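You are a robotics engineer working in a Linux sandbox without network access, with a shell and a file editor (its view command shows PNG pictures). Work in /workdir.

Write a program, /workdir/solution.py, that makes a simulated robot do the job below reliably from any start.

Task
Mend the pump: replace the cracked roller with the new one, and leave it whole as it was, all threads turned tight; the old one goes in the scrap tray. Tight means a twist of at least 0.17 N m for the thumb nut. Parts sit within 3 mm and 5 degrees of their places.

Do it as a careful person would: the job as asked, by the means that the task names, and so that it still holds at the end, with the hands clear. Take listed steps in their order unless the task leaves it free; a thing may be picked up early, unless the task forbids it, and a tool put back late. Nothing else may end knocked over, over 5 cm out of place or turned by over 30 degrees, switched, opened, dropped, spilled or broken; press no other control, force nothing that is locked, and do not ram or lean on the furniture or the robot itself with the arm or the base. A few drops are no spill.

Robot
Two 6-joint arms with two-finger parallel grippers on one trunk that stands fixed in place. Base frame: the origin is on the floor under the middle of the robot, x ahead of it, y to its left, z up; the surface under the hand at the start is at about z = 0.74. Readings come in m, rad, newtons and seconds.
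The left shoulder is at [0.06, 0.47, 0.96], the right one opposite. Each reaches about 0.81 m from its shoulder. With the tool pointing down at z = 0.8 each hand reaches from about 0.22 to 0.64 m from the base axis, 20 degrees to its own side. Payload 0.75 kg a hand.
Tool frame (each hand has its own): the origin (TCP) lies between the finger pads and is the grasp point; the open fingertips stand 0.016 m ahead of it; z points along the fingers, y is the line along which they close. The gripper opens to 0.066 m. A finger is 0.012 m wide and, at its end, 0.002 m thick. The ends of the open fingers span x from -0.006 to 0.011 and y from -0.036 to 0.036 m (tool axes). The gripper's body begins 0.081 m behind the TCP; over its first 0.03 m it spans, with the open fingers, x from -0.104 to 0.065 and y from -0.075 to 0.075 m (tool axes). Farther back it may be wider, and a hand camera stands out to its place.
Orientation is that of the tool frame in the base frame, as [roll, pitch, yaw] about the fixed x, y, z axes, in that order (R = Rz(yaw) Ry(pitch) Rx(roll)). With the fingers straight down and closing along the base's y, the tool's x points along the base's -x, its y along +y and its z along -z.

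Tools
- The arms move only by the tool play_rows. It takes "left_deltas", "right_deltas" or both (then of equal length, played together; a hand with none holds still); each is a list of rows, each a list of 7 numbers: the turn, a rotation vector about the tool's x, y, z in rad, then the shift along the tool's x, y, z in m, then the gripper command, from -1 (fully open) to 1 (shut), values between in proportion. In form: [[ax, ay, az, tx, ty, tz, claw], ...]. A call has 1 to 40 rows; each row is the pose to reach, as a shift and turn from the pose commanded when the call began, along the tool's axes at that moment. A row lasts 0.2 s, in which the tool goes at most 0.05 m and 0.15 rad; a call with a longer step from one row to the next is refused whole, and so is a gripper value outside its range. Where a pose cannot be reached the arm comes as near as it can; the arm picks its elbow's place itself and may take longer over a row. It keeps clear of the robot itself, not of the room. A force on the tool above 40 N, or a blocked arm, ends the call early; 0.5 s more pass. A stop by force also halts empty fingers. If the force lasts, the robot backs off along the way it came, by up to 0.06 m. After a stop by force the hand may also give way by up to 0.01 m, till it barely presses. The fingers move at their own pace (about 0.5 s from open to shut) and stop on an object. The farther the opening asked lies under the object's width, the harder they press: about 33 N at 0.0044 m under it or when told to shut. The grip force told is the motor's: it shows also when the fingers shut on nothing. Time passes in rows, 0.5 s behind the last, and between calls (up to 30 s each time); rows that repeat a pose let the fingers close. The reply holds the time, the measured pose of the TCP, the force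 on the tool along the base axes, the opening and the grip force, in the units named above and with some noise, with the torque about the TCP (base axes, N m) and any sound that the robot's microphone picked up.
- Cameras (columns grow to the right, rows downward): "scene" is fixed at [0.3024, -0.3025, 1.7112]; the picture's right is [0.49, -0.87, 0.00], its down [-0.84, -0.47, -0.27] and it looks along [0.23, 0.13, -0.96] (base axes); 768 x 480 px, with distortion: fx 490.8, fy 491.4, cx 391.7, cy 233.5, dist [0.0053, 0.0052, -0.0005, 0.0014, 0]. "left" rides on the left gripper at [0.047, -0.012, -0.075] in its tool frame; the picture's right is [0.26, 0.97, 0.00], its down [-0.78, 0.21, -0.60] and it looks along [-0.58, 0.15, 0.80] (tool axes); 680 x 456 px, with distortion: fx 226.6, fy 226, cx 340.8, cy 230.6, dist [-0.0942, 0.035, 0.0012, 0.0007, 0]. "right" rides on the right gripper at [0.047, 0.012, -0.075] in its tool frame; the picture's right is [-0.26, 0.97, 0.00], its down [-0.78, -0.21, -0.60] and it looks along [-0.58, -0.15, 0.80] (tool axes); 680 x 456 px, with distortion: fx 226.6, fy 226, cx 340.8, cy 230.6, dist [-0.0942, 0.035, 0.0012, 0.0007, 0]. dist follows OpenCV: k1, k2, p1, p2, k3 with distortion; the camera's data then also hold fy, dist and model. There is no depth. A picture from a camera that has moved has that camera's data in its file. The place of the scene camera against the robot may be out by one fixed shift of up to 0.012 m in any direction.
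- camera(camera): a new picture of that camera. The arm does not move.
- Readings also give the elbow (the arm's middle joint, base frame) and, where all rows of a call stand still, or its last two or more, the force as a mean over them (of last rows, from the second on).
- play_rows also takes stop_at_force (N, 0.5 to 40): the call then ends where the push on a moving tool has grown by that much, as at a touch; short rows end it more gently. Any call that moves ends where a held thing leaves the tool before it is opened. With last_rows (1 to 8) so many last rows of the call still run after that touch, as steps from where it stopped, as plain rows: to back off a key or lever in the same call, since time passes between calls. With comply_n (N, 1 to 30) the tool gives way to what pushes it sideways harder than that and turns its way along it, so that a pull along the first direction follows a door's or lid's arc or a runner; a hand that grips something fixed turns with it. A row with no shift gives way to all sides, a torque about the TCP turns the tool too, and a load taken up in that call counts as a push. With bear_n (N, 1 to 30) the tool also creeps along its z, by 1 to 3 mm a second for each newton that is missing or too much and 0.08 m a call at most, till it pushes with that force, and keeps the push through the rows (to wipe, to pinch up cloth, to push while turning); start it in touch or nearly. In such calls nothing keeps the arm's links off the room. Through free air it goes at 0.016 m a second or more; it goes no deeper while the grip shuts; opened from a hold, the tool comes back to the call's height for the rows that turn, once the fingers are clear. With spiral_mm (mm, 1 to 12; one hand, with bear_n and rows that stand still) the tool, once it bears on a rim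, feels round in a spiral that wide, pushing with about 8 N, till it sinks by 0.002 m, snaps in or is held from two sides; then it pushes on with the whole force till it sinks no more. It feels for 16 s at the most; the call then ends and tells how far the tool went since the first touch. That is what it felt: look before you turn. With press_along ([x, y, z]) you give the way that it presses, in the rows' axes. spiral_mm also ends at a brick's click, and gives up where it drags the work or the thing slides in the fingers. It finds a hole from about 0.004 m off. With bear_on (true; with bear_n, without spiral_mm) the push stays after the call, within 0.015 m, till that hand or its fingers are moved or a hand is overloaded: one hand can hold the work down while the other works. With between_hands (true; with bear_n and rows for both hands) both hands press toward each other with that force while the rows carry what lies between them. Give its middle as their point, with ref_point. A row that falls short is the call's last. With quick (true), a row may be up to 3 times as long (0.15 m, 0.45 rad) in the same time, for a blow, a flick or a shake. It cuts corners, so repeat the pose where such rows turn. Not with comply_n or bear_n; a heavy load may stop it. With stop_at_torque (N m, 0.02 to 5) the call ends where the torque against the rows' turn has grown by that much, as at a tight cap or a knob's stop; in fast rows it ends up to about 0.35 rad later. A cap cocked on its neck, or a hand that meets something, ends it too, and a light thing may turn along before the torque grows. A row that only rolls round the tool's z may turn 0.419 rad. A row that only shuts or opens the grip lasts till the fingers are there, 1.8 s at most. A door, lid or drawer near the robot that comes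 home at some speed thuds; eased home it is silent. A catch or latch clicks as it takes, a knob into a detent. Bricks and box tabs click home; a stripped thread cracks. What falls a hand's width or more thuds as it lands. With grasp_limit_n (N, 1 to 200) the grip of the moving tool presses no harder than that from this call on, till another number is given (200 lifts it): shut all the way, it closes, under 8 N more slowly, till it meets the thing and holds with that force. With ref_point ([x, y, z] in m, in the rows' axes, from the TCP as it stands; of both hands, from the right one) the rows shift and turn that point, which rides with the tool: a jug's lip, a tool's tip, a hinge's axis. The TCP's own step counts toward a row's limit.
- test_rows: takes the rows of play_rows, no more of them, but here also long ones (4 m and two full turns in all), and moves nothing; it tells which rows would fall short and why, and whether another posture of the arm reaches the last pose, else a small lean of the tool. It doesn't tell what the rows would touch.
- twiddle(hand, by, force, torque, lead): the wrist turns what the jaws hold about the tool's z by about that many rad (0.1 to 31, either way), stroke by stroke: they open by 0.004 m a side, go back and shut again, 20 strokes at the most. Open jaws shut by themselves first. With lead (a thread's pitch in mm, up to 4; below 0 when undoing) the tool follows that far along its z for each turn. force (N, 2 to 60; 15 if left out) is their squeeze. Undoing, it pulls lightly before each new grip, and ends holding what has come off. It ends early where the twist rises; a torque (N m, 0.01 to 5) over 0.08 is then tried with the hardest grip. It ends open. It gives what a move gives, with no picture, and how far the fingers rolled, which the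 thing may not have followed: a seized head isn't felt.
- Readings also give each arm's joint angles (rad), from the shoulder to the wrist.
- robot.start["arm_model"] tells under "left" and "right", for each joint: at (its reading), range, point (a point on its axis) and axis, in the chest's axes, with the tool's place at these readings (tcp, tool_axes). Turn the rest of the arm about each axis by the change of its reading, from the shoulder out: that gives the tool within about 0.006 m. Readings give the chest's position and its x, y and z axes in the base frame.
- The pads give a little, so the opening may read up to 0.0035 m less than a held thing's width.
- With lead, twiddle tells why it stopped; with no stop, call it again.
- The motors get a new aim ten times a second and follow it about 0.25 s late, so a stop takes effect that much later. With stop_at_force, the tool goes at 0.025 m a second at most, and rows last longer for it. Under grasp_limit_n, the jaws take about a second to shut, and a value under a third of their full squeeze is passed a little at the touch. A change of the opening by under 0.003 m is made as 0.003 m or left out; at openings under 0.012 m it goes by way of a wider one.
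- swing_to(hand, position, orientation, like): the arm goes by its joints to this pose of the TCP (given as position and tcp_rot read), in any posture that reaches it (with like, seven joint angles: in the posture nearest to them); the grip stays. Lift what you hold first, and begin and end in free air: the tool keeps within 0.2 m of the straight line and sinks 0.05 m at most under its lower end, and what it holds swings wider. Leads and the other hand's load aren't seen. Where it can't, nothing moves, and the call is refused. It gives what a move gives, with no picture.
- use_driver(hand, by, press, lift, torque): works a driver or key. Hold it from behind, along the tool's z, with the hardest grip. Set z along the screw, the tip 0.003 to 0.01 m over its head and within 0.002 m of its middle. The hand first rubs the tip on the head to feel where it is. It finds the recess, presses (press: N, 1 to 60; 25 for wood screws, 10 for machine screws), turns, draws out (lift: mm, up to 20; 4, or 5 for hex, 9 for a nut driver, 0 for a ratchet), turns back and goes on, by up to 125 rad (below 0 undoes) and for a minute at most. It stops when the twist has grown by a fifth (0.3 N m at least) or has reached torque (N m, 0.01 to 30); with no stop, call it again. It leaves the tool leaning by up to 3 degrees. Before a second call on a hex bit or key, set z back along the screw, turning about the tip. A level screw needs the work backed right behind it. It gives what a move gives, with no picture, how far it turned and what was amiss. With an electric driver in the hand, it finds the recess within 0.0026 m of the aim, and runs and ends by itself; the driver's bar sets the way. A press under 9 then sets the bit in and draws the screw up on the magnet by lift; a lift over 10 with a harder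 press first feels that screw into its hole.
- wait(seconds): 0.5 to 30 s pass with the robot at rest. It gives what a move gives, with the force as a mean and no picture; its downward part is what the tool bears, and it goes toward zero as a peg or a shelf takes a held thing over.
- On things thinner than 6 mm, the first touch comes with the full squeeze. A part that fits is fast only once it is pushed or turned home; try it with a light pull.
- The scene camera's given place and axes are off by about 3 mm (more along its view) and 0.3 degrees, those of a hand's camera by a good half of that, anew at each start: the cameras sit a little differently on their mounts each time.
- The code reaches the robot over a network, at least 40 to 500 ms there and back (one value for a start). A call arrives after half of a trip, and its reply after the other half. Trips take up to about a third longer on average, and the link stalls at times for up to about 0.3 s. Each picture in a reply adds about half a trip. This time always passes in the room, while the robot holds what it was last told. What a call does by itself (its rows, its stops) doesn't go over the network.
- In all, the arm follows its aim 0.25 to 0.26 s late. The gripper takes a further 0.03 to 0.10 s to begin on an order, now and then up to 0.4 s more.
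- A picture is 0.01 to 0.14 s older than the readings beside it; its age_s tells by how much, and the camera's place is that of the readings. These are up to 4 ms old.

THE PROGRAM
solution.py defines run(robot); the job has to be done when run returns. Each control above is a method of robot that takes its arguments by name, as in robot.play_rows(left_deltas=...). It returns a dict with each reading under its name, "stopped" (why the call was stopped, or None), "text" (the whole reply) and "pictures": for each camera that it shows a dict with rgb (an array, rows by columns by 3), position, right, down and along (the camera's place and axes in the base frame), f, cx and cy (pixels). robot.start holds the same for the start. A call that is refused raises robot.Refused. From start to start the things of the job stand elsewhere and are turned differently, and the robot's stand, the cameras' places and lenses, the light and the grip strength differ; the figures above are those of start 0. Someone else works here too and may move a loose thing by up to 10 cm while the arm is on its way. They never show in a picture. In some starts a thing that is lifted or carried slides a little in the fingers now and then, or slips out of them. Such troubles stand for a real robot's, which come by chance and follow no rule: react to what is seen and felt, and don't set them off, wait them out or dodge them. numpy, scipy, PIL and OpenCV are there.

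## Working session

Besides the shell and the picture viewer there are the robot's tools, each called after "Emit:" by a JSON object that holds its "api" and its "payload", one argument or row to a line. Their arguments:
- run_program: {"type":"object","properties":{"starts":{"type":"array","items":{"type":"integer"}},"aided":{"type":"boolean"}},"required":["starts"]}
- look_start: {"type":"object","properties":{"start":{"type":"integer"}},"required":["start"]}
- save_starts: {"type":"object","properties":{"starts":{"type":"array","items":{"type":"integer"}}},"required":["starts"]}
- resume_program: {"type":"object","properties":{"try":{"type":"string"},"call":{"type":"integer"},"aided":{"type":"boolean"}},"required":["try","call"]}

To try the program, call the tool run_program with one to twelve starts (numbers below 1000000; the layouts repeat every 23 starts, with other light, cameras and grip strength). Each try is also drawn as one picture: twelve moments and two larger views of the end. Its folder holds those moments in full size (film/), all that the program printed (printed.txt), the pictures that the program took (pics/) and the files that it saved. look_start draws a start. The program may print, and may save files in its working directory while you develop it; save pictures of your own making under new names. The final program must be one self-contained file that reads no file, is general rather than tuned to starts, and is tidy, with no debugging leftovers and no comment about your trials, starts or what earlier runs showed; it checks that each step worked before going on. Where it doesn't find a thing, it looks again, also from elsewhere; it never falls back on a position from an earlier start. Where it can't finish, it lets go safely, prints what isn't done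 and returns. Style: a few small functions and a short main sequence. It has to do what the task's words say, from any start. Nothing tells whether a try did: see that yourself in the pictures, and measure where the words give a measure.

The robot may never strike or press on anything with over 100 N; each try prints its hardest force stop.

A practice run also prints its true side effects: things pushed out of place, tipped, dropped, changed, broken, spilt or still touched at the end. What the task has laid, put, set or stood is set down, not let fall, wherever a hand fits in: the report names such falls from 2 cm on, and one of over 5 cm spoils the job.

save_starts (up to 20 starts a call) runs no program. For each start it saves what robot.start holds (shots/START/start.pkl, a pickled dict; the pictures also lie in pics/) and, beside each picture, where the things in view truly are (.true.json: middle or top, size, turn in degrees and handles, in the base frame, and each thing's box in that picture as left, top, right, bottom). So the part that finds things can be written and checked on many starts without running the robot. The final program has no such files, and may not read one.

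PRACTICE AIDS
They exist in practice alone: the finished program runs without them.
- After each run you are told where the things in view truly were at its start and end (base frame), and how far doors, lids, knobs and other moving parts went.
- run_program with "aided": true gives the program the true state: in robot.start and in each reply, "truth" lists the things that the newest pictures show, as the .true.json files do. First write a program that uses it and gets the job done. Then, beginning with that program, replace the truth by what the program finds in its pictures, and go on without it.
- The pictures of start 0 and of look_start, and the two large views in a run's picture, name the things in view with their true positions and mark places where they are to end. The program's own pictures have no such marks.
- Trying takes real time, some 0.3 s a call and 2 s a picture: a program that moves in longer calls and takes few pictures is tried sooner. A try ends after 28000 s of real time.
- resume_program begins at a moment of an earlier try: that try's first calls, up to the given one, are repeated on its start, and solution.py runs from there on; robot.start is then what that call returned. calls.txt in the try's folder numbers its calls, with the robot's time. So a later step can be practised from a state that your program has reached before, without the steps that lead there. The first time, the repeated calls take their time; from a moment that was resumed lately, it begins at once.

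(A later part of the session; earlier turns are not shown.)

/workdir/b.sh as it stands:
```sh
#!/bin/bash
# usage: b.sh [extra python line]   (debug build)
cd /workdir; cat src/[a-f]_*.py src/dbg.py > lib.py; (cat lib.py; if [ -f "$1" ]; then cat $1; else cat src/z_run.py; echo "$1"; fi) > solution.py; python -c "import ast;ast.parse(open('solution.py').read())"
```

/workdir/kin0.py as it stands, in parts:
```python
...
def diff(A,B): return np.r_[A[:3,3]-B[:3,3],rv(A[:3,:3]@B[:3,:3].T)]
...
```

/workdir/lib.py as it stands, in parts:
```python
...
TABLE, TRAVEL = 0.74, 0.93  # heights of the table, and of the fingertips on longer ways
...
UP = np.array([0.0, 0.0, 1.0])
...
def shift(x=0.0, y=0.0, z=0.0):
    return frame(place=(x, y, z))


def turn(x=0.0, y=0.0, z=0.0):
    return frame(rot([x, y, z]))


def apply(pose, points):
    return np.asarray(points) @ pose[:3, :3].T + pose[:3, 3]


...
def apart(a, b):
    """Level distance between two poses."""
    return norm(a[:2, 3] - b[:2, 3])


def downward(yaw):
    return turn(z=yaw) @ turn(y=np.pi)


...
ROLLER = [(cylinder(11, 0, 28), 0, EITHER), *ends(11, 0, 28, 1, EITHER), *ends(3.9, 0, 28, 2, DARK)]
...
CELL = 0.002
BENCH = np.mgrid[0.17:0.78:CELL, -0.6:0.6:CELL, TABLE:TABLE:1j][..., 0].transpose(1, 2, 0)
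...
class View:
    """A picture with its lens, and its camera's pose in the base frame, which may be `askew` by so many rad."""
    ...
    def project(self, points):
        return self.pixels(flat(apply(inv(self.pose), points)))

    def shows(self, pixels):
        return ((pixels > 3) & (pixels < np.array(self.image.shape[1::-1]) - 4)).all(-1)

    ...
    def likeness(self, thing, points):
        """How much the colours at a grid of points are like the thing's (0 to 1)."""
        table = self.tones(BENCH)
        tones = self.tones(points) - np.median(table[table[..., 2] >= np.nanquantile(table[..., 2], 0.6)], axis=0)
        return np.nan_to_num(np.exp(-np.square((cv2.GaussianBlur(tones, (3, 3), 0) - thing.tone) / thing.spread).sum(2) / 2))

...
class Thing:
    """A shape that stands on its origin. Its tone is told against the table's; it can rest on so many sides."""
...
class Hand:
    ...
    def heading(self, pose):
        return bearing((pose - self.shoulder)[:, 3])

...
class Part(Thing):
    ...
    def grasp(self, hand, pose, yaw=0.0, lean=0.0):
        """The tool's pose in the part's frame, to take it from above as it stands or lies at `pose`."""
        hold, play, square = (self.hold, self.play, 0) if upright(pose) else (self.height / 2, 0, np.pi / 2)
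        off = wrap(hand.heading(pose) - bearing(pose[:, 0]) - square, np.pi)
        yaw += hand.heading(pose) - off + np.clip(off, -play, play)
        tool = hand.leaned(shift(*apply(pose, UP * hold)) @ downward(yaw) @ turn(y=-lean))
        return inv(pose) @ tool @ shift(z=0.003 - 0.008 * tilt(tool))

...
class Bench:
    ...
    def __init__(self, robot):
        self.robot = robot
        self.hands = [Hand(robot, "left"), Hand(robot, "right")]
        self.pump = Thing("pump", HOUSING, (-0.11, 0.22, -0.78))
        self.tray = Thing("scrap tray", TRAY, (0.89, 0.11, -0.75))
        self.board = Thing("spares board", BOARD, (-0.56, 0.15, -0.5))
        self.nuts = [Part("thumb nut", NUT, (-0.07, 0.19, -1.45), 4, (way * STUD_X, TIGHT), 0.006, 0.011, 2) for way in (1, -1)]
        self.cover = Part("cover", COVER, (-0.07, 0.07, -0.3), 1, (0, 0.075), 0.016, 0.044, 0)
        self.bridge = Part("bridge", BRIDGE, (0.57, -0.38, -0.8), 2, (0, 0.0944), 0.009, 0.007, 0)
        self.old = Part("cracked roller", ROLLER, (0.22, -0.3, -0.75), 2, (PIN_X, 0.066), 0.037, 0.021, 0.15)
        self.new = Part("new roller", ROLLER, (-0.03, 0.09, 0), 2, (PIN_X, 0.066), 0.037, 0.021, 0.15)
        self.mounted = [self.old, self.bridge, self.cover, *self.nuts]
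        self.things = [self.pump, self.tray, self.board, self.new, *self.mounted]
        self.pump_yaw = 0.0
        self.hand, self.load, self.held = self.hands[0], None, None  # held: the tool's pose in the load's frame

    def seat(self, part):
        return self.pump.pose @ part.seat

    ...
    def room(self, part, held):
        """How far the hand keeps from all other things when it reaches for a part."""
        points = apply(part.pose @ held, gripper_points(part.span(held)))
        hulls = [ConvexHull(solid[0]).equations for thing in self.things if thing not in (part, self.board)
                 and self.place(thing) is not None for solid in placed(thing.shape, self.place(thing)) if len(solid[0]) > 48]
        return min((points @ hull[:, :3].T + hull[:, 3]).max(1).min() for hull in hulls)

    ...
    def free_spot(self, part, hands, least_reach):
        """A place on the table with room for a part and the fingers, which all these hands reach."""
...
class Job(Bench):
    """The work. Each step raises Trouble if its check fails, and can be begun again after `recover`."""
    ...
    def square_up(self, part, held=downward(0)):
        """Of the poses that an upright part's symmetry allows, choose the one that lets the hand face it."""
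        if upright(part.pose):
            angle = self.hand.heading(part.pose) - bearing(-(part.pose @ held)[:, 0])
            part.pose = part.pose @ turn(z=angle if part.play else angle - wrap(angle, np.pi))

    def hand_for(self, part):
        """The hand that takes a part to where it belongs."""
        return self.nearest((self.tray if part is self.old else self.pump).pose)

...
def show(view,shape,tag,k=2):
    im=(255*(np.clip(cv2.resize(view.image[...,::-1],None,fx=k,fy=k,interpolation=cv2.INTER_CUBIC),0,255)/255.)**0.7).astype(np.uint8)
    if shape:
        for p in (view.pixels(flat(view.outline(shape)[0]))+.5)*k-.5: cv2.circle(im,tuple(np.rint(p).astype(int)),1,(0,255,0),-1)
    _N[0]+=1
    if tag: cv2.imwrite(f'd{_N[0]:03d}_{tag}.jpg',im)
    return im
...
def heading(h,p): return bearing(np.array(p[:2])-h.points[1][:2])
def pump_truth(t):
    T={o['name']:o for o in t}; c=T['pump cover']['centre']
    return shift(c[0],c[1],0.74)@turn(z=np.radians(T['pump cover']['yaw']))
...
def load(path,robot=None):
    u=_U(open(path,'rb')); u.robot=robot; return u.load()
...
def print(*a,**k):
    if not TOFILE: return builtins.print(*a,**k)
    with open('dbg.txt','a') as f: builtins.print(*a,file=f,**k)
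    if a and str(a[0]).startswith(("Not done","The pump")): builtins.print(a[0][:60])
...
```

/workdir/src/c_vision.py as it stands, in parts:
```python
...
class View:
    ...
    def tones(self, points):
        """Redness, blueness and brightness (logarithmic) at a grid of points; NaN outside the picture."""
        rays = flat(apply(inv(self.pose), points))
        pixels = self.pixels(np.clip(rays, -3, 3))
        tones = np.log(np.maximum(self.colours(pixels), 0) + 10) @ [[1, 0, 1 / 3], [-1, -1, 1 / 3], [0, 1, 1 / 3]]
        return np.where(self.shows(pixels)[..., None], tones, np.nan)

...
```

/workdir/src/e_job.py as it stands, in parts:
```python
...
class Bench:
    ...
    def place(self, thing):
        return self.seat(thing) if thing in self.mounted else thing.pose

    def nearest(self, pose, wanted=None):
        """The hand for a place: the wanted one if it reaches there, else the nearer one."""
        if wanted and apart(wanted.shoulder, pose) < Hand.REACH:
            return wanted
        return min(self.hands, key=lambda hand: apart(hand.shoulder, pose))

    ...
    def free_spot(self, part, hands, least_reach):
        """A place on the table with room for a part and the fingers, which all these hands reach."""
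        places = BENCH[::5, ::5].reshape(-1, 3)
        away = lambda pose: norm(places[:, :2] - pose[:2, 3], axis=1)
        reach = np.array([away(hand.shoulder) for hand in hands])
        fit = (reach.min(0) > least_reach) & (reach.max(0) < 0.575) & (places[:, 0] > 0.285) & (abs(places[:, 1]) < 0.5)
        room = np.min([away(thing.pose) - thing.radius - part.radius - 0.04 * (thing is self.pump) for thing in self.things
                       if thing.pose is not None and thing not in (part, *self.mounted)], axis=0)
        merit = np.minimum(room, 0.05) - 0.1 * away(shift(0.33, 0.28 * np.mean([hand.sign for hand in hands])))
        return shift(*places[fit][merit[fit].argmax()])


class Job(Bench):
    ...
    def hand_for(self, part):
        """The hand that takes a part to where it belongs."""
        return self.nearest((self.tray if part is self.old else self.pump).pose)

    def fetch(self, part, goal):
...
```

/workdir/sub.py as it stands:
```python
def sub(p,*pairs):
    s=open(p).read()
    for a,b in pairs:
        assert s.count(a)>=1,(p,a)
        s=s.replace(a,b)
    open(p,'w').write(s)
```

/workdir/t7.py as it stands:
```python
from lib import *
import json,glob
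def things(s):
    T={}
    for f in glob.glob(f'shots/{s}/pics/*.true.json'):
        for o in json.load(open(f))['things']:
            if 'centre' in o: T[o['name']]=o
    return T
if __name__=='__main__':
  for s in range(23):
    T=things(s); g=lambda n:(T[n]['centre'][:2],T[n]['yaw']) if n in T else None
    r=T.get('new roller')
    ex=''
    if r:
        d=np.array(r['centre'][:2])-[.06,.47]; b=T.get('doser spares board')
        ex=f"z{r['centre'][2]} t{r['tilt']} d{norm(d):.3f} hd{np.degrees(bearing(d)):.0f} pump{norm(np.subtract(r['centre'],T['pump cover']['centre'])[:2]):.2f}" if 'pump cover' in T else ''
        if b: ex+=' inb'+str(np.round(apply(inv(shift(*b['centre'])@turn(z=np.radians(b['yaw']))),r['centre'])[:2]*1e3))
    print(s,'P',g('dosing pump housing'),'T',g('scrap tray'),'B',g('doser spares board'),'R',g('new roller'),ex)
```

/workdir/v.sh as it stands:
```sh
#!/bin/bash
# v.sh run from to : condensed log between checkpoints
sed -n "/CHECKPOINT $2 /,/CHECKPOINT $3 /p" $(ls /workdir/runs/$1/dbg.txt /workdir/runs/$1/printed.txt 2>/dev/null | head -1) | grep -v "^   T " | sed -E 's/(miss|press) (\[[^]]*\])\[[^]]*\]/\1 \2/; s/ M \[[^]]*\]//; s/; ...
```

```bash
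cd /workdir && cat > t50.py <<'E'
from lib import *
import glob
new=Thing("new roller", ROLLER, (-0.03, 0.09, 0), 2)
tiles=[]
for f in sorted(glob.glob('keep/ent/044_start2304*'))[4:22]:
    name,n,raw,vp,likely,pose,others,tr,pump=load(f)
    v=View(raw); v.pose=vp
    P=np.array([.669,.024,.751]); px=v.project(P)
    if not v.shows(px) or apply(inv(vp),P)[2]<0: continue
    alike=v.likeness(new,BENCH+UP*.014); size=new.radius/CELL
    inner,outer=(cv2.GaussianBlur(alike,(0,0),k*size) for k in (.5,2))
    i,j=int((P[0]-.17)/CELL),int((P[1]+.6)/CELL)
    _,blobs,me,_=cv2.connectedComponentsWithStats((inner>.12).astype(np.uint8))
    w=np.s_[i-6:i+7,j-6:j+7]
    print(f[-7:-4],name,px.round(),round(v.f*new.radius/norm(P-vp[:3,3]),1),inner[w].max().round(2),(inner-1.1*outer)[w].max().round(2),me[blobs[w].max(),4]/size**2)
    x,y=np.clip(px.astype(int)-50,0,[580,356]); a=cv2.resize(raw['rgb'][y:y+100,x:x+100,::-1],(240,240))
    b=cv2.resize(cv2.cvtColor((255*alike[i-50:i+50,j-50:j+50]).astype(np.uint8),8),(240,240))
    cv2.putText(a,f[-7:-4],(2,14),0,.5,(0,0,255),1)
    tiles.append(np.vstack([a,b]))
tiles=tiles[:12]
while len(tiles)%6: tiles.append(tiles[0]*0)
cv2.imwrite('v/m.png',np.vstack([np.hstack(tiles[k:k+6]) for k in range(0,len(tiles),6)]))
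E
python t50.py
```

```text
005 new roller [191. 159.] 13.7 0.81 0.61 12.925619834710744
006 find new roller [274. 159.] 7.5 0.69 0.46 147.93388429752065
007 find new roller [315. 168.] 7.5 0.7 0.46 192.8595041322314
008 find new roller [365. 294.] 5.7 0.71 0.41 200.23140495867767
009 find new roller [292. 205.] 6.9 0.75 0.48 122.47933884297521
011 find new roller [491. 287.] 4.8 0.0 -0.0 5872.5950413223145
012 find new roller [303. 293.] 5.5 0.79 0.47 226.74380165289256
013 find new roller [271. 155.] 7.4 0.7 0.46 135.20661157024793
014 find new roller [ 91. 177.] 5.6 0.56 0.48 5.586776859504132
015 find new roller [125. 265.] 4.5 0.79 0.51 39.33884297520661
016 find new roller [354. 339.] 4.2 0.83 0.41 261.68595041322317
017 find new roller [561. 242.] 4.8 0.82 0.52 105.75206611570248
018 find new roller [398. 302.] 5.2 0.73 0.4 228.82644628099175
019 find new roller [434. 170.] 7.1 0.01 -0.01 5934.677685950413
020 find new roller [627. 176.] 5.3 0.01 -0.0 6036.561983471074
021 find new roller [584. 258.] 4.3 0.82 0.46 60.13223140495868
022 find new roller [343. 339.] 4.0 0.14 0.09 3.9669421487603307
```

View /workdir/v/m.png

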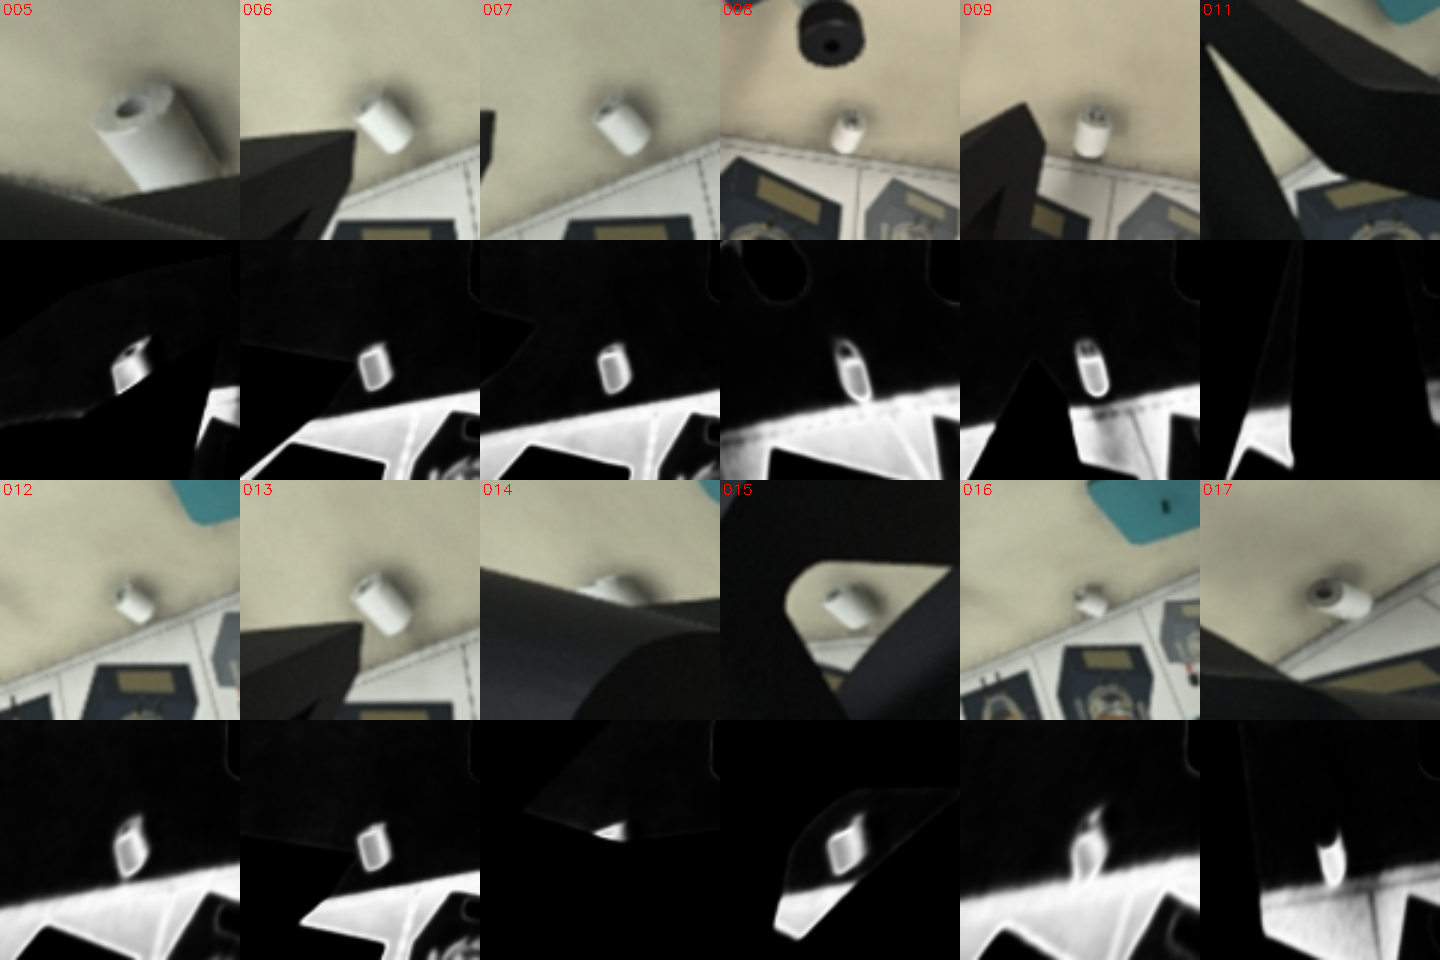

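```bash
cd /workdir && ./v.sh 044_start2303 10 11; echo; ./v.sh 044_start2303 4 5; echo; grep -h "not in the fingers\|left the\|slipped" runs/0[2-4]*/dbg.txt runs/04*/printed.txt | cut -c1-120 | sort | uniq -c; cat runs/043_start2309/printed.txt | cut -c1-200
```

```text
== CHECKPOINT 10 call 291 t 614.4
 find cover 2 0.94 [384.3 398.1 739. ][0. 0. 174.7]
 measure cover [-0.6 0.7 1.4][-0.2 0.4 0.2] 0.88 [-2. 2.3 -26.2] [0.9 -1.1 -0.2] [0.8 0.4 0.1]
gripped t 631.8 p [383.5 398.6 782.5] op 0.0115 F [1.4 -0.6 0.2] gf 33.3
 risen 0.0326 t 634.3 p [385. 398.3 815.1] op 0.0 F [2.6 1.4 2.1] gf 26.0 ['stopped in row 8 (left hand): the held thing left the tool']
Trouble: the cover is not in the fingers.
trouble t 634.3 p [385. 398.3 815.1] op 0.0 F [2.6 1.4 2.1] gf 26.0 ['stopped in row 8 (left hand): the held thing left the tool']
 sight [-0. -0. 1.4][0.2 -0.2 0. ] 0.96 chi 4
 find cover 2 0.96 [385.6 409.8 739.7][-0. 0. 176.2]
 measure cover [-0.5 0.5 1.4][-0.3 0.3 0.2] 0.9 [-4. 2. -24.9] [1.8 0.9 1.1] [0.3 -0.6 0.9]
gripped t 664.5 p [385.5 410.8 782.4] op 0.0115 F [0.2 -1. 0.6] gf 33.0
 risen 0.0283 t 666.8 p [384.3 411.2 810.7] op 0.0112 F [8.9 -1.2 -2.8] gf 33.0
 measure cover [0.1 2.6 0.3][3. -0.3 0.2] 0.97
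 sight [-0.4 -0.4 -0.6][0.1 -0. 0. ] 0.96 chi 1
 measure cover [0.3 -0. -0.1][-0. -0.4 0.1] 0.69 [0.8 0.4 0.9] [-0.3 -1.2 2.8] [-0.1 -1.2 3.7] [-0.2 -0.4 3.6] [0.5 -0.2 2.4]
 press [0.2 0.3 -18.6] [-6.5 5.5 -4.8]
 press [0.7 -0.7 -3.5] [12.5 -12. 1.8]
 press [-0.9 1.2 -1.5] [-18.7 16.3 -3.6]
 press [-0.9 0.8 -0.5] [1.4 -0.9 5.3]
 sight [-0.1 0. -0.2][0. -0.1 -0. ] 0.96 chi 0
 measure cover [0.1 -0. 0.2][0.2 -0. -0. ] 0.53
 sight [-0. -0.1 -0. ][0. 0. -0.] 0.94 chi 0
 measure cover [0.9 -0.6 0.1][0. 0. 0.] 0.58
== CHECKPOINT 11 call 331 t 692.2


== CHECKPOINT 4 call 168 t 367.1
 sight [0.9 -0.1 -0.6][0.1 -0.3 0.9] 0.95 chi 7 [0.8 1. -18.8] [0.1 0.2 -1.3]
gripped t 377.7 p [481.8 53.4 858.7] op 0.0115 F [8.9 -6.5 6.6] gf 32.5
 risen 0.0158 t 380.0 p [477.6 57. 874.5] op 0.0112 F [3.8 -3. -3.5] gf 33.0
 risen 0.0263 t 382.1 p [477.2 57.6 885. ] op 0.0112 F [16.7 -15.1 1.1] gf 32.3
 measure cover [1.2 0.2 1.1][0. -0.3 1.5] 0.45
 measure cover [-0.3 0.5 -0.1][1. -0.1 -1. ] 0.87
down t 391.6 p [385. 398.4 784.9] op 0.0112 F [1.1 1.2 6.3] gf 33.1
[5.1 -0.2 2.2][0.7 -1.3 -0.8]
 measure cover [-2.1 -0.6 -0.6][-0.2 0.3 -0.9] 0.95
== CHECKPOINT 5 call 181 t 395.2

      1   risen 0.0326 t 634.3 p [385.  398.3 815.1] op 0.0 F [2.6 1.4 2.1] M [0.   0.4  0.04] gf 26.0 ['stopped in row 8 (left 
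      2 Trouble: stopped in row 6 (right hand): the held thing left the tool; the commanded pose is now the measured one.
      1 Trouble: stopped in row 9 (right hand): the held thing left the tool; the commanded pose is now the measured one.
      2 Trouble: the cover is not in the fingers.
      1 trouble t 362.9 p [467.9 -84.5 929.9] op 0.0 F [-18.1 -17.2  -5.8] M [ 0.19 -0.2  -0.04] gf 22.6 ['stopped in row 6 (rig
      1 trouble t 634.3 p [385.  398.3 815.1] op 0.0 F [2.6 1.4 2.1] M [0.   0.4  0.04] gf 26.0 ['stopped in row 8 (left hand): 
      1 trouble t 847.2 p [317.7 -90.7 895. ] op 0.0 F [ 0.  -1.6 -0.3] M [ 0.16 -0.02 -0.01] gf 26.3 ['stopped in row 6 (right 
Trouble: the cover is not in the fingers.
Trouble: stopped in row 9 (right hand): the held thing left the tool; the commanded pose is now the measured one.
Trouble: the cover is nowhere to be seen.
Trouble: the cover is nowhere to be seen.
Trouble: the cover is nowhere to be seen.
Not done: take off the cover; take off the bridge; tell which roller is cracked; put it in the scrap tray; mount the new roller; mount the bridge; mount the cover; screw a thumb nut on tight; screw a 
```

```bash
cd /workdir && cat t37.py; python t37.py 2>&1 | cut -c1-220
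```

```text
from t7 import *
class R:
    Refused=Exception
for s in range(23):
    R.start=pickle.load(open(f'shots/{s}/start.pkl','rb')); T=things(s); job=Job(R); job.pump.pose=pump_truth(T.values())
    P=lambda n:next((shift(*v['centre'][:2],TABLE) for k,v in T.items() if n in k),shift(.55,.6,TABLE))
    job.tray.pose=P('tray'); job.board.pose=P('board'); job.new.pose=P('new roller')
    L=pickle.load(open('v/lay.pkl','rb'))
    if s in L: job.tray.pose=L[s][0]
    h=job.nearest(job.pump.pose); out=f'{s} {h.side[0]} '
    if not job.least_reach(job.new)-.025<apart(h.shoulder,job.new.pose)<Hand.REACH:
        job.new.pose=job.free_spot(job.new,{h,job.nearest(job.new.pose)},.35); out+=f'new {job.new.pose[:2,3].round(2)}'
    for part in (*job.nuts,job.cover,job.bridge):
        p=job.seat(part); held=part.grasp(h,p)
        if part in job.nuts and tilt(held)>.12: held=held@turn(y=-.12)
        job.mounted.remove(part)
        spot=job.free_spot(part,{h},job.least_reach(part,held)); part.pose=spot
        tool=spot@turn(z=h.heading(spot)-bearing(-held[:,0]))@held
        room=min(apart(spot,t.pose)-t.radius-part.radius for t in job.things if t.pose is not None and t is not part and t not in job.mounted)
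        out+=f"| {part.name[:3]} {spot[:2,3].round(2)} l{tilt(held):.2f} b{h.angles(tool)[4]:.2f} rm{room:.2f} "
    print(out)
0 r new [0.33 0.  ]| thu [ 0.35 -0.27] l0.00 b0.61 rm0.12 | thu [ 0.35 -0.07] l0.43 b0.25 rm0.05 | cov [ 0.29 -0.17] l0.10 b0.63 rm0.03 | bri [ 0.39 -0.34] l0.08 b0.50 rm0.03 
1 l | thu [0.35 0.27] l0.07 b0.51 rm0.10 | thu [0.3  0.21] l0.04 b0.56 rm0.05 | cov [0.41 0.4 ] l0.04 b0.71 rm0.06 | bri [0.56 0.39] l0.03 b0.98 rm0.05 
2 r new [0.33 0.  ]| thu [ 0.35 -0.27] l0.00 b0.61 rm0.10 | thu [ 0.6  -0.29] l0.45 b0.41 rm0.05 | cov [ 0.29 -0.18] l0.11 b0.60 rm0.02 | bri [ 0.42 -0.28] l0.09 b0.60 rm0.03 
3 l | thu [0.29 0.02] l0.45 b0.25 rm0.09 | thu [0.35 0.27] l0.00 b0.61 rm0.13 | cov [0.41 0.41] l0.13 b0.56 rm0.05 | bri [0.29 0.2 ] l0.11 b0.47 rm0.05 
4 r new [0.32 0.  ]| thu [ 0.39 -0.34] l0.00 b0.61 rm0.10 | thu [ 0.47 -0.35] l0.08 b0.66 rm0.05 | cov [ 0.41 -0.48] l0.00 b0.70 rm0.06 | bri [ 0.29 -0.2 ] l0.00 b0.60 rm0.05 
5 r new [0.29 0.04]| thu [ 0.35 -0.27] l0.00 b0.61 rm0.12 | thu [ 0.5  -0.26] l0.41 b0.27 rm0.05 | cov [ 0.41 -0.49] l0.06 b0.62 rm0.05 | bri [ 0.29 -0.2 ] l0.04 b0.55 rm0.05 
6 r new [0.3  0.03]| thu [ 0.35 -0.27] l0.00 b0.61 rm0.12 | thu [ 0.51 -0.28] l0.42 b0.26 rm0.07 | cov [ 0.42 -0.39] l0.06 b0.65 rm0.05 | bri [ 0.29 -0.2 ] l0.05 b0.53 rm0.05 
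7 l | thu [0.55 0.38] l0.43 b0.26 rm0.05 | thu [0.35 0.27] l0.00 b0.61 rm0.12 | cov [0.41 0.4 ] l0.08 b0.61 rm0.06 | bri [0.29 0.2 ] l0.07 b0.51 rm0.05 
8 r new [0.29 0.03]| thu [ 0.35 -0.27] l0.00 b0.61 rm0.12 | thu [ 0.51 -0.43] l0.37 b0.26 rm0.05 | cov [ 0.4  -0.38] l0.10 b0.63 rm0.03 | bri [ 0.29 -0.2 ] l0.09 b0.53 rm0.05 
9 r new [0.3  0.03]| thu [ 0.35 -0.27] l0.00 b0.61 rm0.11 | thu [ 0.3  -0.21] l0.10 b0.47 rm0.05 | cov [ 0.41 -0.4 ] l0.02 b0.71 rm0.05 | bri [ 0.55 -0.46] l0.00 b0.93 rm0.05 
10 l | thu [0.35 0.27] l0.01 b0.60 rm0.08 | thu [0.3  0.21] l0.04 b0.56 rm0.05 | cov [0.41 0.41] l0.01 b0.71 rm0.06 | bri [0.56 0.37] l0.00 b0.99 rm0.05 
11 r new [0.33 0.  ]| thu [ 0.35 -0.27] l0.00 b0.61 rm0.12 | thu [ 0.58 -0.47] l0.46 b0.27 rm0.06 | cov [ 0.41 -0.48] l0.11 b0.56 rm0.06 | bri [ 0.29 -0.2 ] l0.10 b0.47 rm0.05 
12 r new [0.33 0.  ]| thu [ 0.35 -0.27] l0.00 b0.61 rm0.09 | thu [ 0.59 -0.48] l0.50 b0.23 rm0.05 | cov [ 0.29 -0.16] l0.17 b0.56 rm0.04 | bri [ 0.41 -0.48] l0.15 b0.41 rm0.05 
13 r new [0.29 0.02]| thu [ 0.35 -0.27] l0.08 b0.50 rm0.06 | thu [ 0.32 -0.2 ] l0.25 b0.28 rm0.05 | cov [ 0.41 -0.49] l0.09 b0.70 rm0.06 | bri [ 0.56 -0.45] l0.08 b0.95 rm0.05 
14 r new [0.29 0.01]| thu [ 0.35 -0.27] l0.00 b0.61 rm0.12 | thu [ 0.52 -0.47] l0.38 b0.26 rm0.05 | cov [ 0.41 -0.43] l0.06 b0.64 rm0.03 | bri [ 0.29 -0.2 ] l0.04 b0.56 rm0.05 
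15 r new [0.29 0.05]| thu [ 0.35 -0.27] l0.00 b0.61 rm0.09 | thu [ 0.55 -0.17] l0.53 b0.29 rm0.05 | cov [ 0.41 -0.48] l0.18 b0.46 rm0.05 | bri [ 0.29 -0.2 ] l0.17 b0.37 rm0.05 
16 r new [0.31 0.02]| thu [ 0.35 -0.27] l0.00 b0.61 rm0.11 | thu [ 0.48 -0.29] l0.37 b0.27 rm0.09 | cov [ 0.41 -0.41] l0.03 b0.67 rm0.05 | bri [ 0.29 -0.2 ] l0.02 b0.58 rm0.05 
17 r new [0.29 0.05]| thu [ 0.35 -0.27] l0.00 b0.61 rm0.06 | thu [ 0.48 -0.44] l0.33 b0.25 rm0.05 | cov [ 0.62 -0.46] l0.00 b1.24 rm0.05 | bri [ 0.3  -0.21] l0.00 b0.60 rm0.04 
18 r new [0.29 0.04]| thu [ 0.35 -0.27] l0.07 b0.51 rm0.10 | thu [ 0.39 -0.34] l0.00 b0.62 rm0.05 | cov [ 0.43 -0.47] l0.00 b0.74 rm0.05 | bri [ 0.58 -0.47] l0.00 b1.02 rm0.05 
19 r new [0.29 0.05]| thu [ 0.35 -0.27] l0.00 b0.61 rm0.11 | thu [ 0.41 -0.22] l0.30 b0.32 rm0.05 | cov [ 0.41 -0.42] l0.00 b0.71 rm0.05 | bri [ 0.3  -0.21] l0.00 b0.60 rm0.04 
20 r new [0.29 0.05]| thu [ 0.35 -0.27] l0.00 b0.61 rm0.13 | thu [ 0.54 -0.36] l0.43 b0.25 rm0.05 | cov [ 0.41 -0.4 ] l0.11 b0.60 rm0.05 | bri [ 0.29 -0.2 ] l0.10 b0.49 rm0.05 
21 r new [0.3  0.01]| thu [ 0.35 -0.27] l0.00 b0.61 rm0.12 | thu [ 0.52 -0.38] l0.39 b0.26 rm0.05 | cov [ 0.41 -0.46] l0.06 b0.63 rm0.05 | bri [ 0.29 -0.2 ] l0.05 b0.54 rm0.05 
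22 r new [0.33 0.  ]| thu [ 0.35 -0.27] l0.00 b0.61 rm0.13 | thu [ 0.58 -0.48] l0.47 b0.25 rm0.06 | cov [ 0.41 -0.43] l0.14 b0.55 rm0.05 | bri [ 0.29 -0.2 ] l0.13 b0.45 rm0.05 
```

```bash
cd /workdir && cat > t51.py <<'E'
from t7 import *
class R:
    Refused=Exception
for s in range(23):
    R.start=pickle.load(open(f'shots/{s}/start.pkl','rb')); T=things(s); job=Job(R); job.pump.pose=pump_truth(T.values())
    P=lambda n:next((shift(*v['centre'][:2],TABLE) for k,v in T.items() if n in k),shift(.55,.6,TABLE))
    job.tray.pose=P('tray'); job.board.pose=P('board'); job.new.pose=P('new roller')
    L=pickle.load(open('v/lay.pkl','rb'))
    if s in L: job.tray.pose=L[s][0]
    out=f"{s} pump {job.pump.pose[:2,3].round(2)} r {[round(apart(h.shoulder,job.pump.pose),2) for h in job.hands]} tray r {[round(apart(h.shoulder,job.tray.pose),2) for h in job.hands]} new r {apart(job.hands[0].shoulder,job.new.pose):.2f}".replace('np.float64','')
    part=job.new
    part.pose=job.free_spot(part,set(job.hands),.5); out+=f' spot {part.pose[:2,3].round(2)} room'
    for h in job.hands:
        held=part.grasp(h,job.seat(part) if h is job.hand_for(part) else part.pose); job.hand=h; job.square_up(part,held)
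        out+=f' {job.room(part,held):.3f}'
    h=job.hands[0]; middle=shift(*apply(part.pose,UP*.011)); hd=h.heading(part.pose)
    for tool in (middle@downward(hd)@turn(y=-.8),middle@downward(hd+2.7)@turn(y=.68)):
        out+=f' {job.room(part,inv(part.pose)@tool):.3f}'
    print(out)
E
python t51.py | tr -d '()'; grep -n -B12 -A3 "Trouble" runs/044_start2319/dbg.txt | grep -v " T " | cut -c1-170 | head -70
```

```text
0 pump [ 0.53 -0.14] r [0.77, 0.58] tray r [0.97, 0.47] new r 0.62 spot [0.33 0.  ] room 0.072 0.088 0.150 0.132
1 pump [0.43 0.05] r [0.56, 0.64] tray r [0.87, 0.52] new r 0.60 spot [ 0.29 -0.02] room 0.006 -0.001 0.025 -0.000
2 pump [ 0.51 -0.11] r [0.73, 0.58] tray r [0.97, 0.44] new r 0.48 spot [0.33 0.  ] room 0.038 0.055 0.118 0.100
3 pump [0.49 0.07] r [0.59, 0.69] tray r [0.86, 0.55] new r 0.60 spot [ 0.31 -0.02] room 0.045 0.037 0.048 0.020
4 pump [ 0.46 -0.15] r [0.73, 0.51] tray r [1.04, 0.59] new r 0.67 spot [0.32 0.  ] room 0.037 0.045 0.111 0.097
5 pump [ 0.46 -0.07] r [0.67, 0.57] tray r [0.99, 0.52] new r 0.60 spot [0.29 0.02] room 0.037 0.039 0.091 0.080
6 pump [ 0.47 -0.07] r [0.68, 0.57] tray r [1.03, 0.57] new r 0.54 spot [0.3  0.03] room 0.037 0.039 0.107 0.097
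7 pump [0.47 0.07] r [0.57, 0.68] tray r [0.92, 0.61] new r 0.53 spot [ 0.3  -0.02] room 0.045 0.039 0.039 0.002
8 pump [ 0.47 -0.06] r [0.67, 0.58] tray r [0.91, 0.53] new r 0.54 spot [0.29 0.02] room 0.037 0.046 0.089 0.071
9 pump [ 0.46 -0.08] r [0.68, 0.56] tray r [0.93, 0.55] new r 0.56 spot [0.3  0.03] room 0.034 0.050 0.097 0.085
10 pump [0.42 0.05] r [0.56, 0.63] tray r [0.86, 0.47] new r 0.53 spot [ 0.29 -0.02] room -0.001 -0.002 0.018 -0.006
11 pump [ 0.51 -0.1 ] r [0.72, 0.58] tray r [0.93, 0.51] new r 0.59 spot [0.33 0.  ] room 0.037 0.047 0.113 0.098
12 pump [ 0.53 -0.1 ] r [0.74, 0.6] tray r [0.95, 0.46] new r 0.53 spot [0.33 0.  ] room 0.053 0.072 0.132 0.114
13 pump [ 0.47 -0.06] r [0.67, 0.58] tray r [0.89, 0.47] new r 0.52 spot [0.29 0.02] room 0.036 0.051 0.093 0.083
14 pump [ 0.47 -0.08] r [0.68, 0.57] tray r [0.95, 0.52] new r 0.65 spot [0.29 0.01] room 0.037 0.042 0.091 0.077
15 pump [ 0.44 -0.  ] r [0.61, 0.6] tray r [0.91, 0.49] new r 0.59 spot [0.29 0.02] room 0.013 0.023 0.049 0.027
16 pump [ 0.47 -0.09] r [0.7, 0.56] tray r [0.51, 1.18] new r 0.59 spot [0.31 0.02] room 0.037 0.040 0.100 0.082
17 pump [ 0.44 -0.08] r [0.67, 0.55] tray r [0.89, 0.47] new r 0.57 spot [0.29 0.02] room 0.037 0.037 0.086 0.068
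18 pump [ 0.44 -0.09] r [0.68, 0.54] tray r [0.93, 0.53] new r 0.62 spot [0.29 0.02] room 0.015 0.039 0.091 0.078
19 pump [ 0.36 -0.02] r [0.57, 0.54] tray r [0.89, 0.53] new r 0.57 spot [0.29 0.02] room -0.007 -0.018 0.009 -0.003
20 pump [ 0.45 -0.04] r [0.64, 0.58] tray r [0.86, 0.57] new r 0.53 spot [0.29 0.02] room 0.025 0.038 0.069 0.049
21 pump [ 0.48 -0.08] r [0.69, 0.57] tray r [0.94, 0.59] new r 0.57 spot [0.3  0.01] room 0.041 0.054 0.091 0.078
22 pump [ 0.52 -0.1 ] r [0.74, 0.59] tray r [0.96, 0.54] new r 0.55 spot [0.33 0.  ] room 0.044 0.059 0.114 0.093
241-    miss [-0.   0.1  1.4][-1.   0.8  0. ]
242-  press [ -0.6  -0.6 -19.7][-1.   0.8  0. ] [-5.7 -9.2 -3.9]
243-  press [ 0.3  0.5 -8. ][-0.2  0.2  0. ] [ 1.3  0.8 -0.8]
244-  press [-0.7 -1.2 -0.4][-0.3  0.2 -0. ] [-2.  -2.3 -0.3]
245-  press [0.4 0.3 0.1][ 0.  -0.1 -0. ] [0.5 1.1 0.1]
246-  sight [-0.   0.   0.2][ 0.1 -0.   0. ] 0.98 chi 0
247-  measure cover [ 0.1 -0.2 -0.3][-0.2  0.  -0.3] 0.55
248-  sight [-0.6 -0.5  0.1][-0.2  0.1 -0. ] 0.99 chi 2
249-  measure cover [-0.4 -0.5 -0.1][-0.1  0.  -0.2] 0.54
250-== CHECKPOINT 11 call 256 t 630.8
251- find thumb nut 1 1.0 [365.9 246.5 738.4][ -0.   -0.  157.8]
252-  measure thumb nut [-0. -0.  0.][-0.  0. -0.] 0.0
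253:Trouble: the thumb nut is not where it should be.
254-trouble t 647.0 p [366.4 246.9 771.1] op 0.0388 F [ 1.4 -1.3 -0.7] M [0.1  0.18 0.06] gf 0.1 []
256-  sight [0.4 0.4 0.1][ 0.2 -0.1 -0. ] 0.97 chi 1
--
262-gripped t 686.1 p [320.4 221.7 747.6] op 0.0234 F [-1.3  0.2 -1.2] M [-0.17 -0.21 -0.03] gf 33.6 []
263-  risen 0.0186 t 688.4 p [319.9 222.7 766.2] op 0.0234 F [ 1.1 -2.8 -4.4] M [-0.23 -0.3  -0.07] gf 33.1 []
264-  measure thumb nut [-0.8 -0.2  1.3][0.  0.1 0.1] 1.0
265-  measure thumb nut [-0.1  0.1  0.2][0.  0.1 0. ] 1.0
266-down t 698.9 p [292.7  44.3 755.4] op 0.0234 F [-2.2  3.9 15.9] M [-0.57 -0.9   0.25] gf 32.5 []
267-[ 2.6 -5.2  9.9][-1.2 -0.7  0.8]
268-  measure thumb nut [ 3.1 -5.  -7.9][0.7 0.9 0.1] 1.0
269- find thumb nut 0 0 0
270- find thumb nut 1 0.0 0.0
271- find thumb nut 1 1.0 [296.6  38.  738.5][-0.  -0.  77.6]
272-  measure thumb nut [0.1 0.3 1.8][-0.  0.  0.] 0.99
273-    miss [ -3.8  -4.1 -37. ][-1.3  0.8 -0.2]
274:Trouble: stopped in row 8 (right hand): the force on the tool passed its limit at 44 N (the readings are from after the stop); the commanded pose is now the measured 
275-trouble t 739.2 p [300.8  43.5 786.5] op 0.0388 F [1.2 3.2 5.3] M [ 0.12 -0.29 -0.1 ] gf 0.1 ['stops so far: 1, the hardest at 44 N', 'stopped in row 8 (right hand): 
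277-  sight [ 0.3 -0.  -0.2][ 0.2 -0.1  0.1] 0.96 chi 0
```

```bash
cd /workdir && grep -n "0\.285\|0\.27\b\|0\.26\b" src_v037/e_job.py src_v039/e_job.py src_v041/e_job.py | cut -c1-200; cat > t52.py <<'E'
from t7 import *
st=pickle.load(open('shots/19/start.pkl','rb')); v=View(st['pictures']['scene'])
im=show(v,None,None)
for x in (.15,.2,.25,.3):
    for y in np.arange(-.5,.51,.02):
        p=(v.project(np.array([x,y,TABLE]))*2).astype(int); cv2.circle(im,tuple(p),2 if abs(y)>.001 else 4,(0,0,255),-1)
cv2.imwrite('v/m.png',cv2.resize(im,None,fx=.8,fy=.8))
E
python t52.py
```

```text
src_v037/e_job.py:7:            for x, y in ((0.6, 0.15), (0.6, 0.35), (0.42, 0.4), (0.42, 0.2), (0.26, 0.25), (0.26, 0.05))]
src_v037/e_job.py:69:        hand, reach = self.hand, np.clip(apart(self.hand.shoulder, pose) - 0.01, 0.26, 0.62)
src_v037/e_job.py:163:        fit = (reach.min(0) > least_reach) & (reach.max(0) < 0.575) & (places[:, 0] > 0.285) & (abs(places[:, 1]) < 0.5)
src_v039/e_job.py:7:            for x, y in ((0.6, 0.15), (0.6, 0.35), (0.42, 0.4), (0.42, 0.2), (0.26, 0.25), (0.26, 0.05))]
src_v039/e_job.py:69:        hand, reach = self.hand, np.clip(apart(self.hand.shoulder, pose) - 0.01, 0.26, 0.62)
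src_v039/e_job.py:163:        fit = (reach.min(0) > least_reach) & (reach.max(0) < 0.575) & (places[:, 0] > 0.285) & (abs(places[:, 1]) < 0.5)
src_v041/e_job.py:7:            for x, y in ((0.26, 0.05), (0.42, 0.2), (0.6, 0.15), (0.6, 0.35), (0.42, 0.4), (0.26, 0.25))]
src_v041/e_job.py:74:        hand, reach = self.hand, np.clip(apart(self.hand.shoulder, pose) - 0.01, 0.26, 0.62)
src_v041/e_job.py:228:        fit = (reach.min(0) > least_reach) & (reach.max(0) < 0.575) & (places[:, 0] > 0.285) & (abs(places[:, 1]) < 0.5)
```

View /workdir/v/m.png

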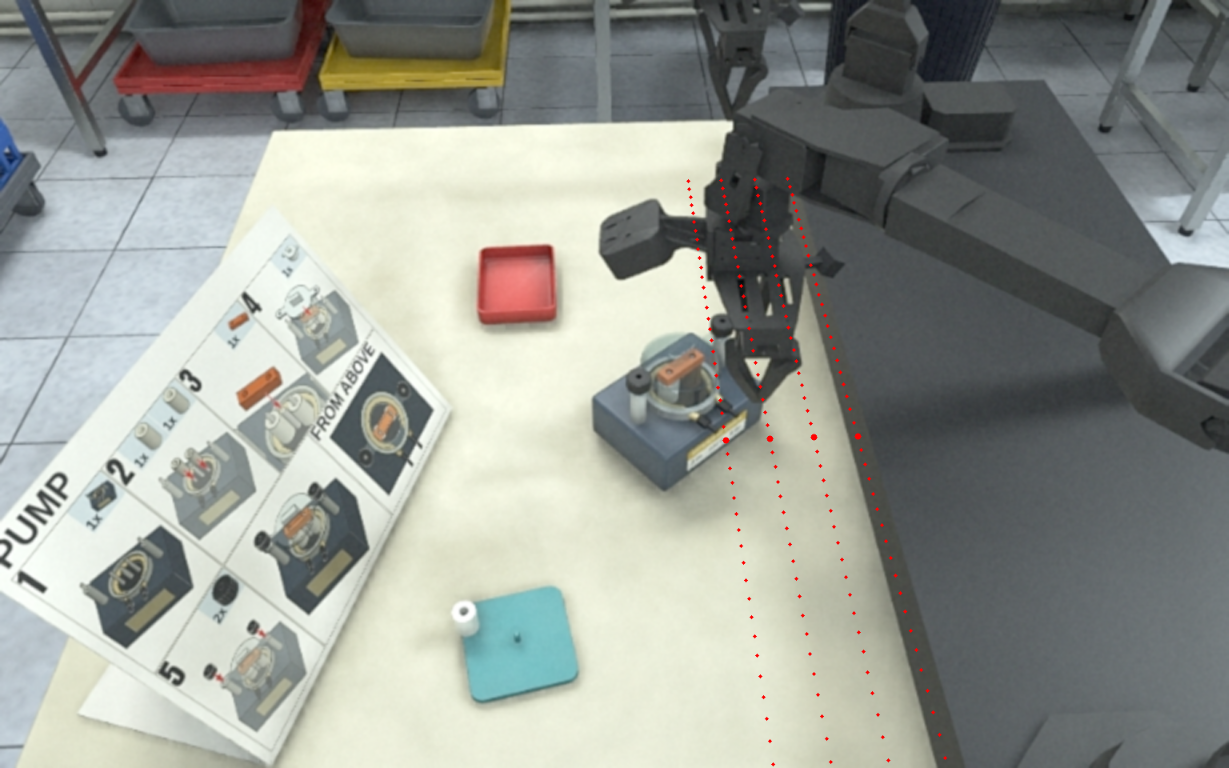

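```bash
cd /workdir && cat > t52.py <<'E'
from t7 import *
import glob
out=[]
for s in range(23):
    st=pickle.load(open(f'shots/{s}/start.pkl','rb')); v=View(st['pictures']['scene'])
    G=np.mgrid[0.05:0.3:.002,-.3:.3:.01,TABLE:TABLE:1j][...,0].transpose(1,2,0)
    b=np.nanquantile(v.tones(G)[...,2],.7,axis=1); d=np.nan_to_num(np.diff(b))
    out.append((s,round(float(.05+.002*d.argmax()),3)))
print(out)
E
python t52.py 2>/dev/null
```

```text
[(0, 0.178), (1, 0.16), (2, 0.208), (3, 0.166), (4, 0.178), (5, 0.178), (6, 0.17), (7, 0.162), (8, 0.164), (9, 0.18), (10, 0.162), (11, 0.158), (12, 0.19), (13, 0.17), (14, 0.182), (15, 0.176), (16, 0.164), (17, 0.17), (18, 0.172), (19, 0.16), (20, 0.176), (21, 0.26), (22, 0.182)]
```

```bash
cd /workdir && python - <<'E'
from sub import sub
sub('src/e_job.py',("(places[:, 0] > 0.285) & (abs","(places[:, 0] > 0.235) & (abs"),
("""        merit = np.minimum(room, 0.05) - 0.1 * away(shift(0.33, 0.28 * np.mean([hand.sign for hand in hands])))
""","""        merit = np.minimum(room, 0.05) - 0.1 * away(shift(0.33, 0.28 * np.mean([hand.sign for hand in hands])))
        merit += 2 * np.minimum(room, 0.02) + 1.5 * np.minimum(places[:, 0], 0.29)  # near the table's edge only if cramped
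"""),
("""        \"\"\"The hand that takes a part to where it belongs.\"\"\"
        return self.nearest((self.tray if part is self.old else self.pump).pose)
""","""        \"\"\"The hand that takes a part to where it belongs. Of two that are about as near, the one that has the part.\"\"\"
        goal = self.tray.pose if part is self.old else self.seat(part) if part in self.nuts else self.pump.pose
        return min(self.hands, key=lambda hand: apart(hand.shoulder, goal) + 0.05 * apart(hand.shoulder, self.place(part)))
"""))
E
./b.sh ""; python t51.py | tr -d '()' | sed -E 's/ r \[.*spot/ spot/'; python t37.py | cut -c1-220 | sed -n '2p;4p;11p;20p'
```

```text
0 pump [ 0.53 -0.14] spot [0.33 0.  ] room 0.072 0.088 0.150 0.132
1 pump [0.43 0.05] spot [ 0.28 -0.02] room 0.015 0.005 0.033 0.002
2 pump [ 0.51 -0.11] spot [0.33 0.  ] room 0.038 0.055 0.118 0.100
3 pump [0.49 0.07] spot [ 0.31 -0.02] room 0.045 0.037 0.048 0.020
4 pump [ 0.46 -0.15] spot [0.32 0.  ] room 0.037 0.045 0.111 0.097
5 pump [ 0.46 -0.07] spot [0.29 0.02] room 0.037 0.039 0.091 0.080
6 pump [ 0.47 -0.07] spot [0.3  0.03] room 0.037 0.039 0.107 0.097
7 pump [0.47 0.07] spot [ 0.3  -0.02] room 0.045 0.039 0.039 0.002
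8 pump [ 0.47 -0.06] spot [0.29 0.02] room 0.037 0.046 0.089 0.071
9 pump [ 0.46 -0.08] spot [0.3  0.03] room 0.034 0.050 0.097 0.085
10 pump [0.42 0.05] spot [ 0.26 -0.01] room 0.014 0.007 0.036 0.003
11 pump [ 0.51 -0.1 ] spot [0.33 0.  ] room 0.037 0.047 0.113 0.098
12 pump [ 0.53 -0.1 ] spot [0.33 0.  ] room 0.053 0.072 0.132 0.114
13 pump [ 0.47 -0.06] spot [0.29 0.02] room 0.036 0.051 0.093 0.083
14 pump [ 0.47 -0.08] spot [0.29 0.01] room 0.037 0.042 0.091 0.077
15 pump [ 0.44 -0.  ] spot [0.27 0.01] room 0.034 0.041 0.058 0.037
16 pump [ 0.47 -0.09] spot [0.31 0.02] room 0.037 0.040 0.100 0.082
17 pump [ 0.44 -0.08] spot [0.29 0.02] room 0.037 0.037 0.086 0.068
18 pump [ 0.44 -0.09] spot [0.29 0.02] room 0.015 0.039 0.091 0.078
19 pump [ 0.36 -0.02] spot [0.24 0.  ] room -0.001 -0.003 0.024 0.010
20 pump [ 0.45 -0.04] spot [0.29 0.02] room 0.025 0.038 0.069 0.049
21 pump [ 0.48 -0.08] spot [0.3  0.01] room 0.041 0.054 0.091 0.078
22 pump [ 0.52 -0.1 ] spot [0.33 0.  ] room 0.044 0.059 0.114 0.093Traceback (most recent call last):
  File "/workdir/t37.py", line 17, in <module>
    spot=job.free_spot(part,{h},job.least_reach(part,held)); part.pose=spot
                                ~~~~~~~~~~~~~~~^^^^^^^^^^^
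  File "/workdir/lib.py", line 927, in least_reach
    lean = max(tilt(held), tilt(part.grasp(self.hand_for(part), self.seat(part))))
                                           ~~~~~~~~~~~~~^^^^^^
  File "/workdir/lib.py", line 972, in hand_for
    return min(self.hands, key=lambda hand: apart(hand.shoulder, goal) + 0.05 * apart(hand.shoulder, self.place(part)))
  File "/workdir/lib.py", line 972, in <lambda>
    return min(self.hands, key=lambda hand: apart(hand.shoulder, goal) + 0.05 * apart(hand.shoulder, self.place(part)))
                                                                                ~~~~~^^^^^^^^^^^^^^^^^^^^^^^^^^^^^^^^^
  File "/workdir/lib.py", line 85, in apart
    return norm(a[:2, 3] - b[:2, 3])
                           ~^^^^^^^
TypeError: 'NoneType' object is not subscriptable
```

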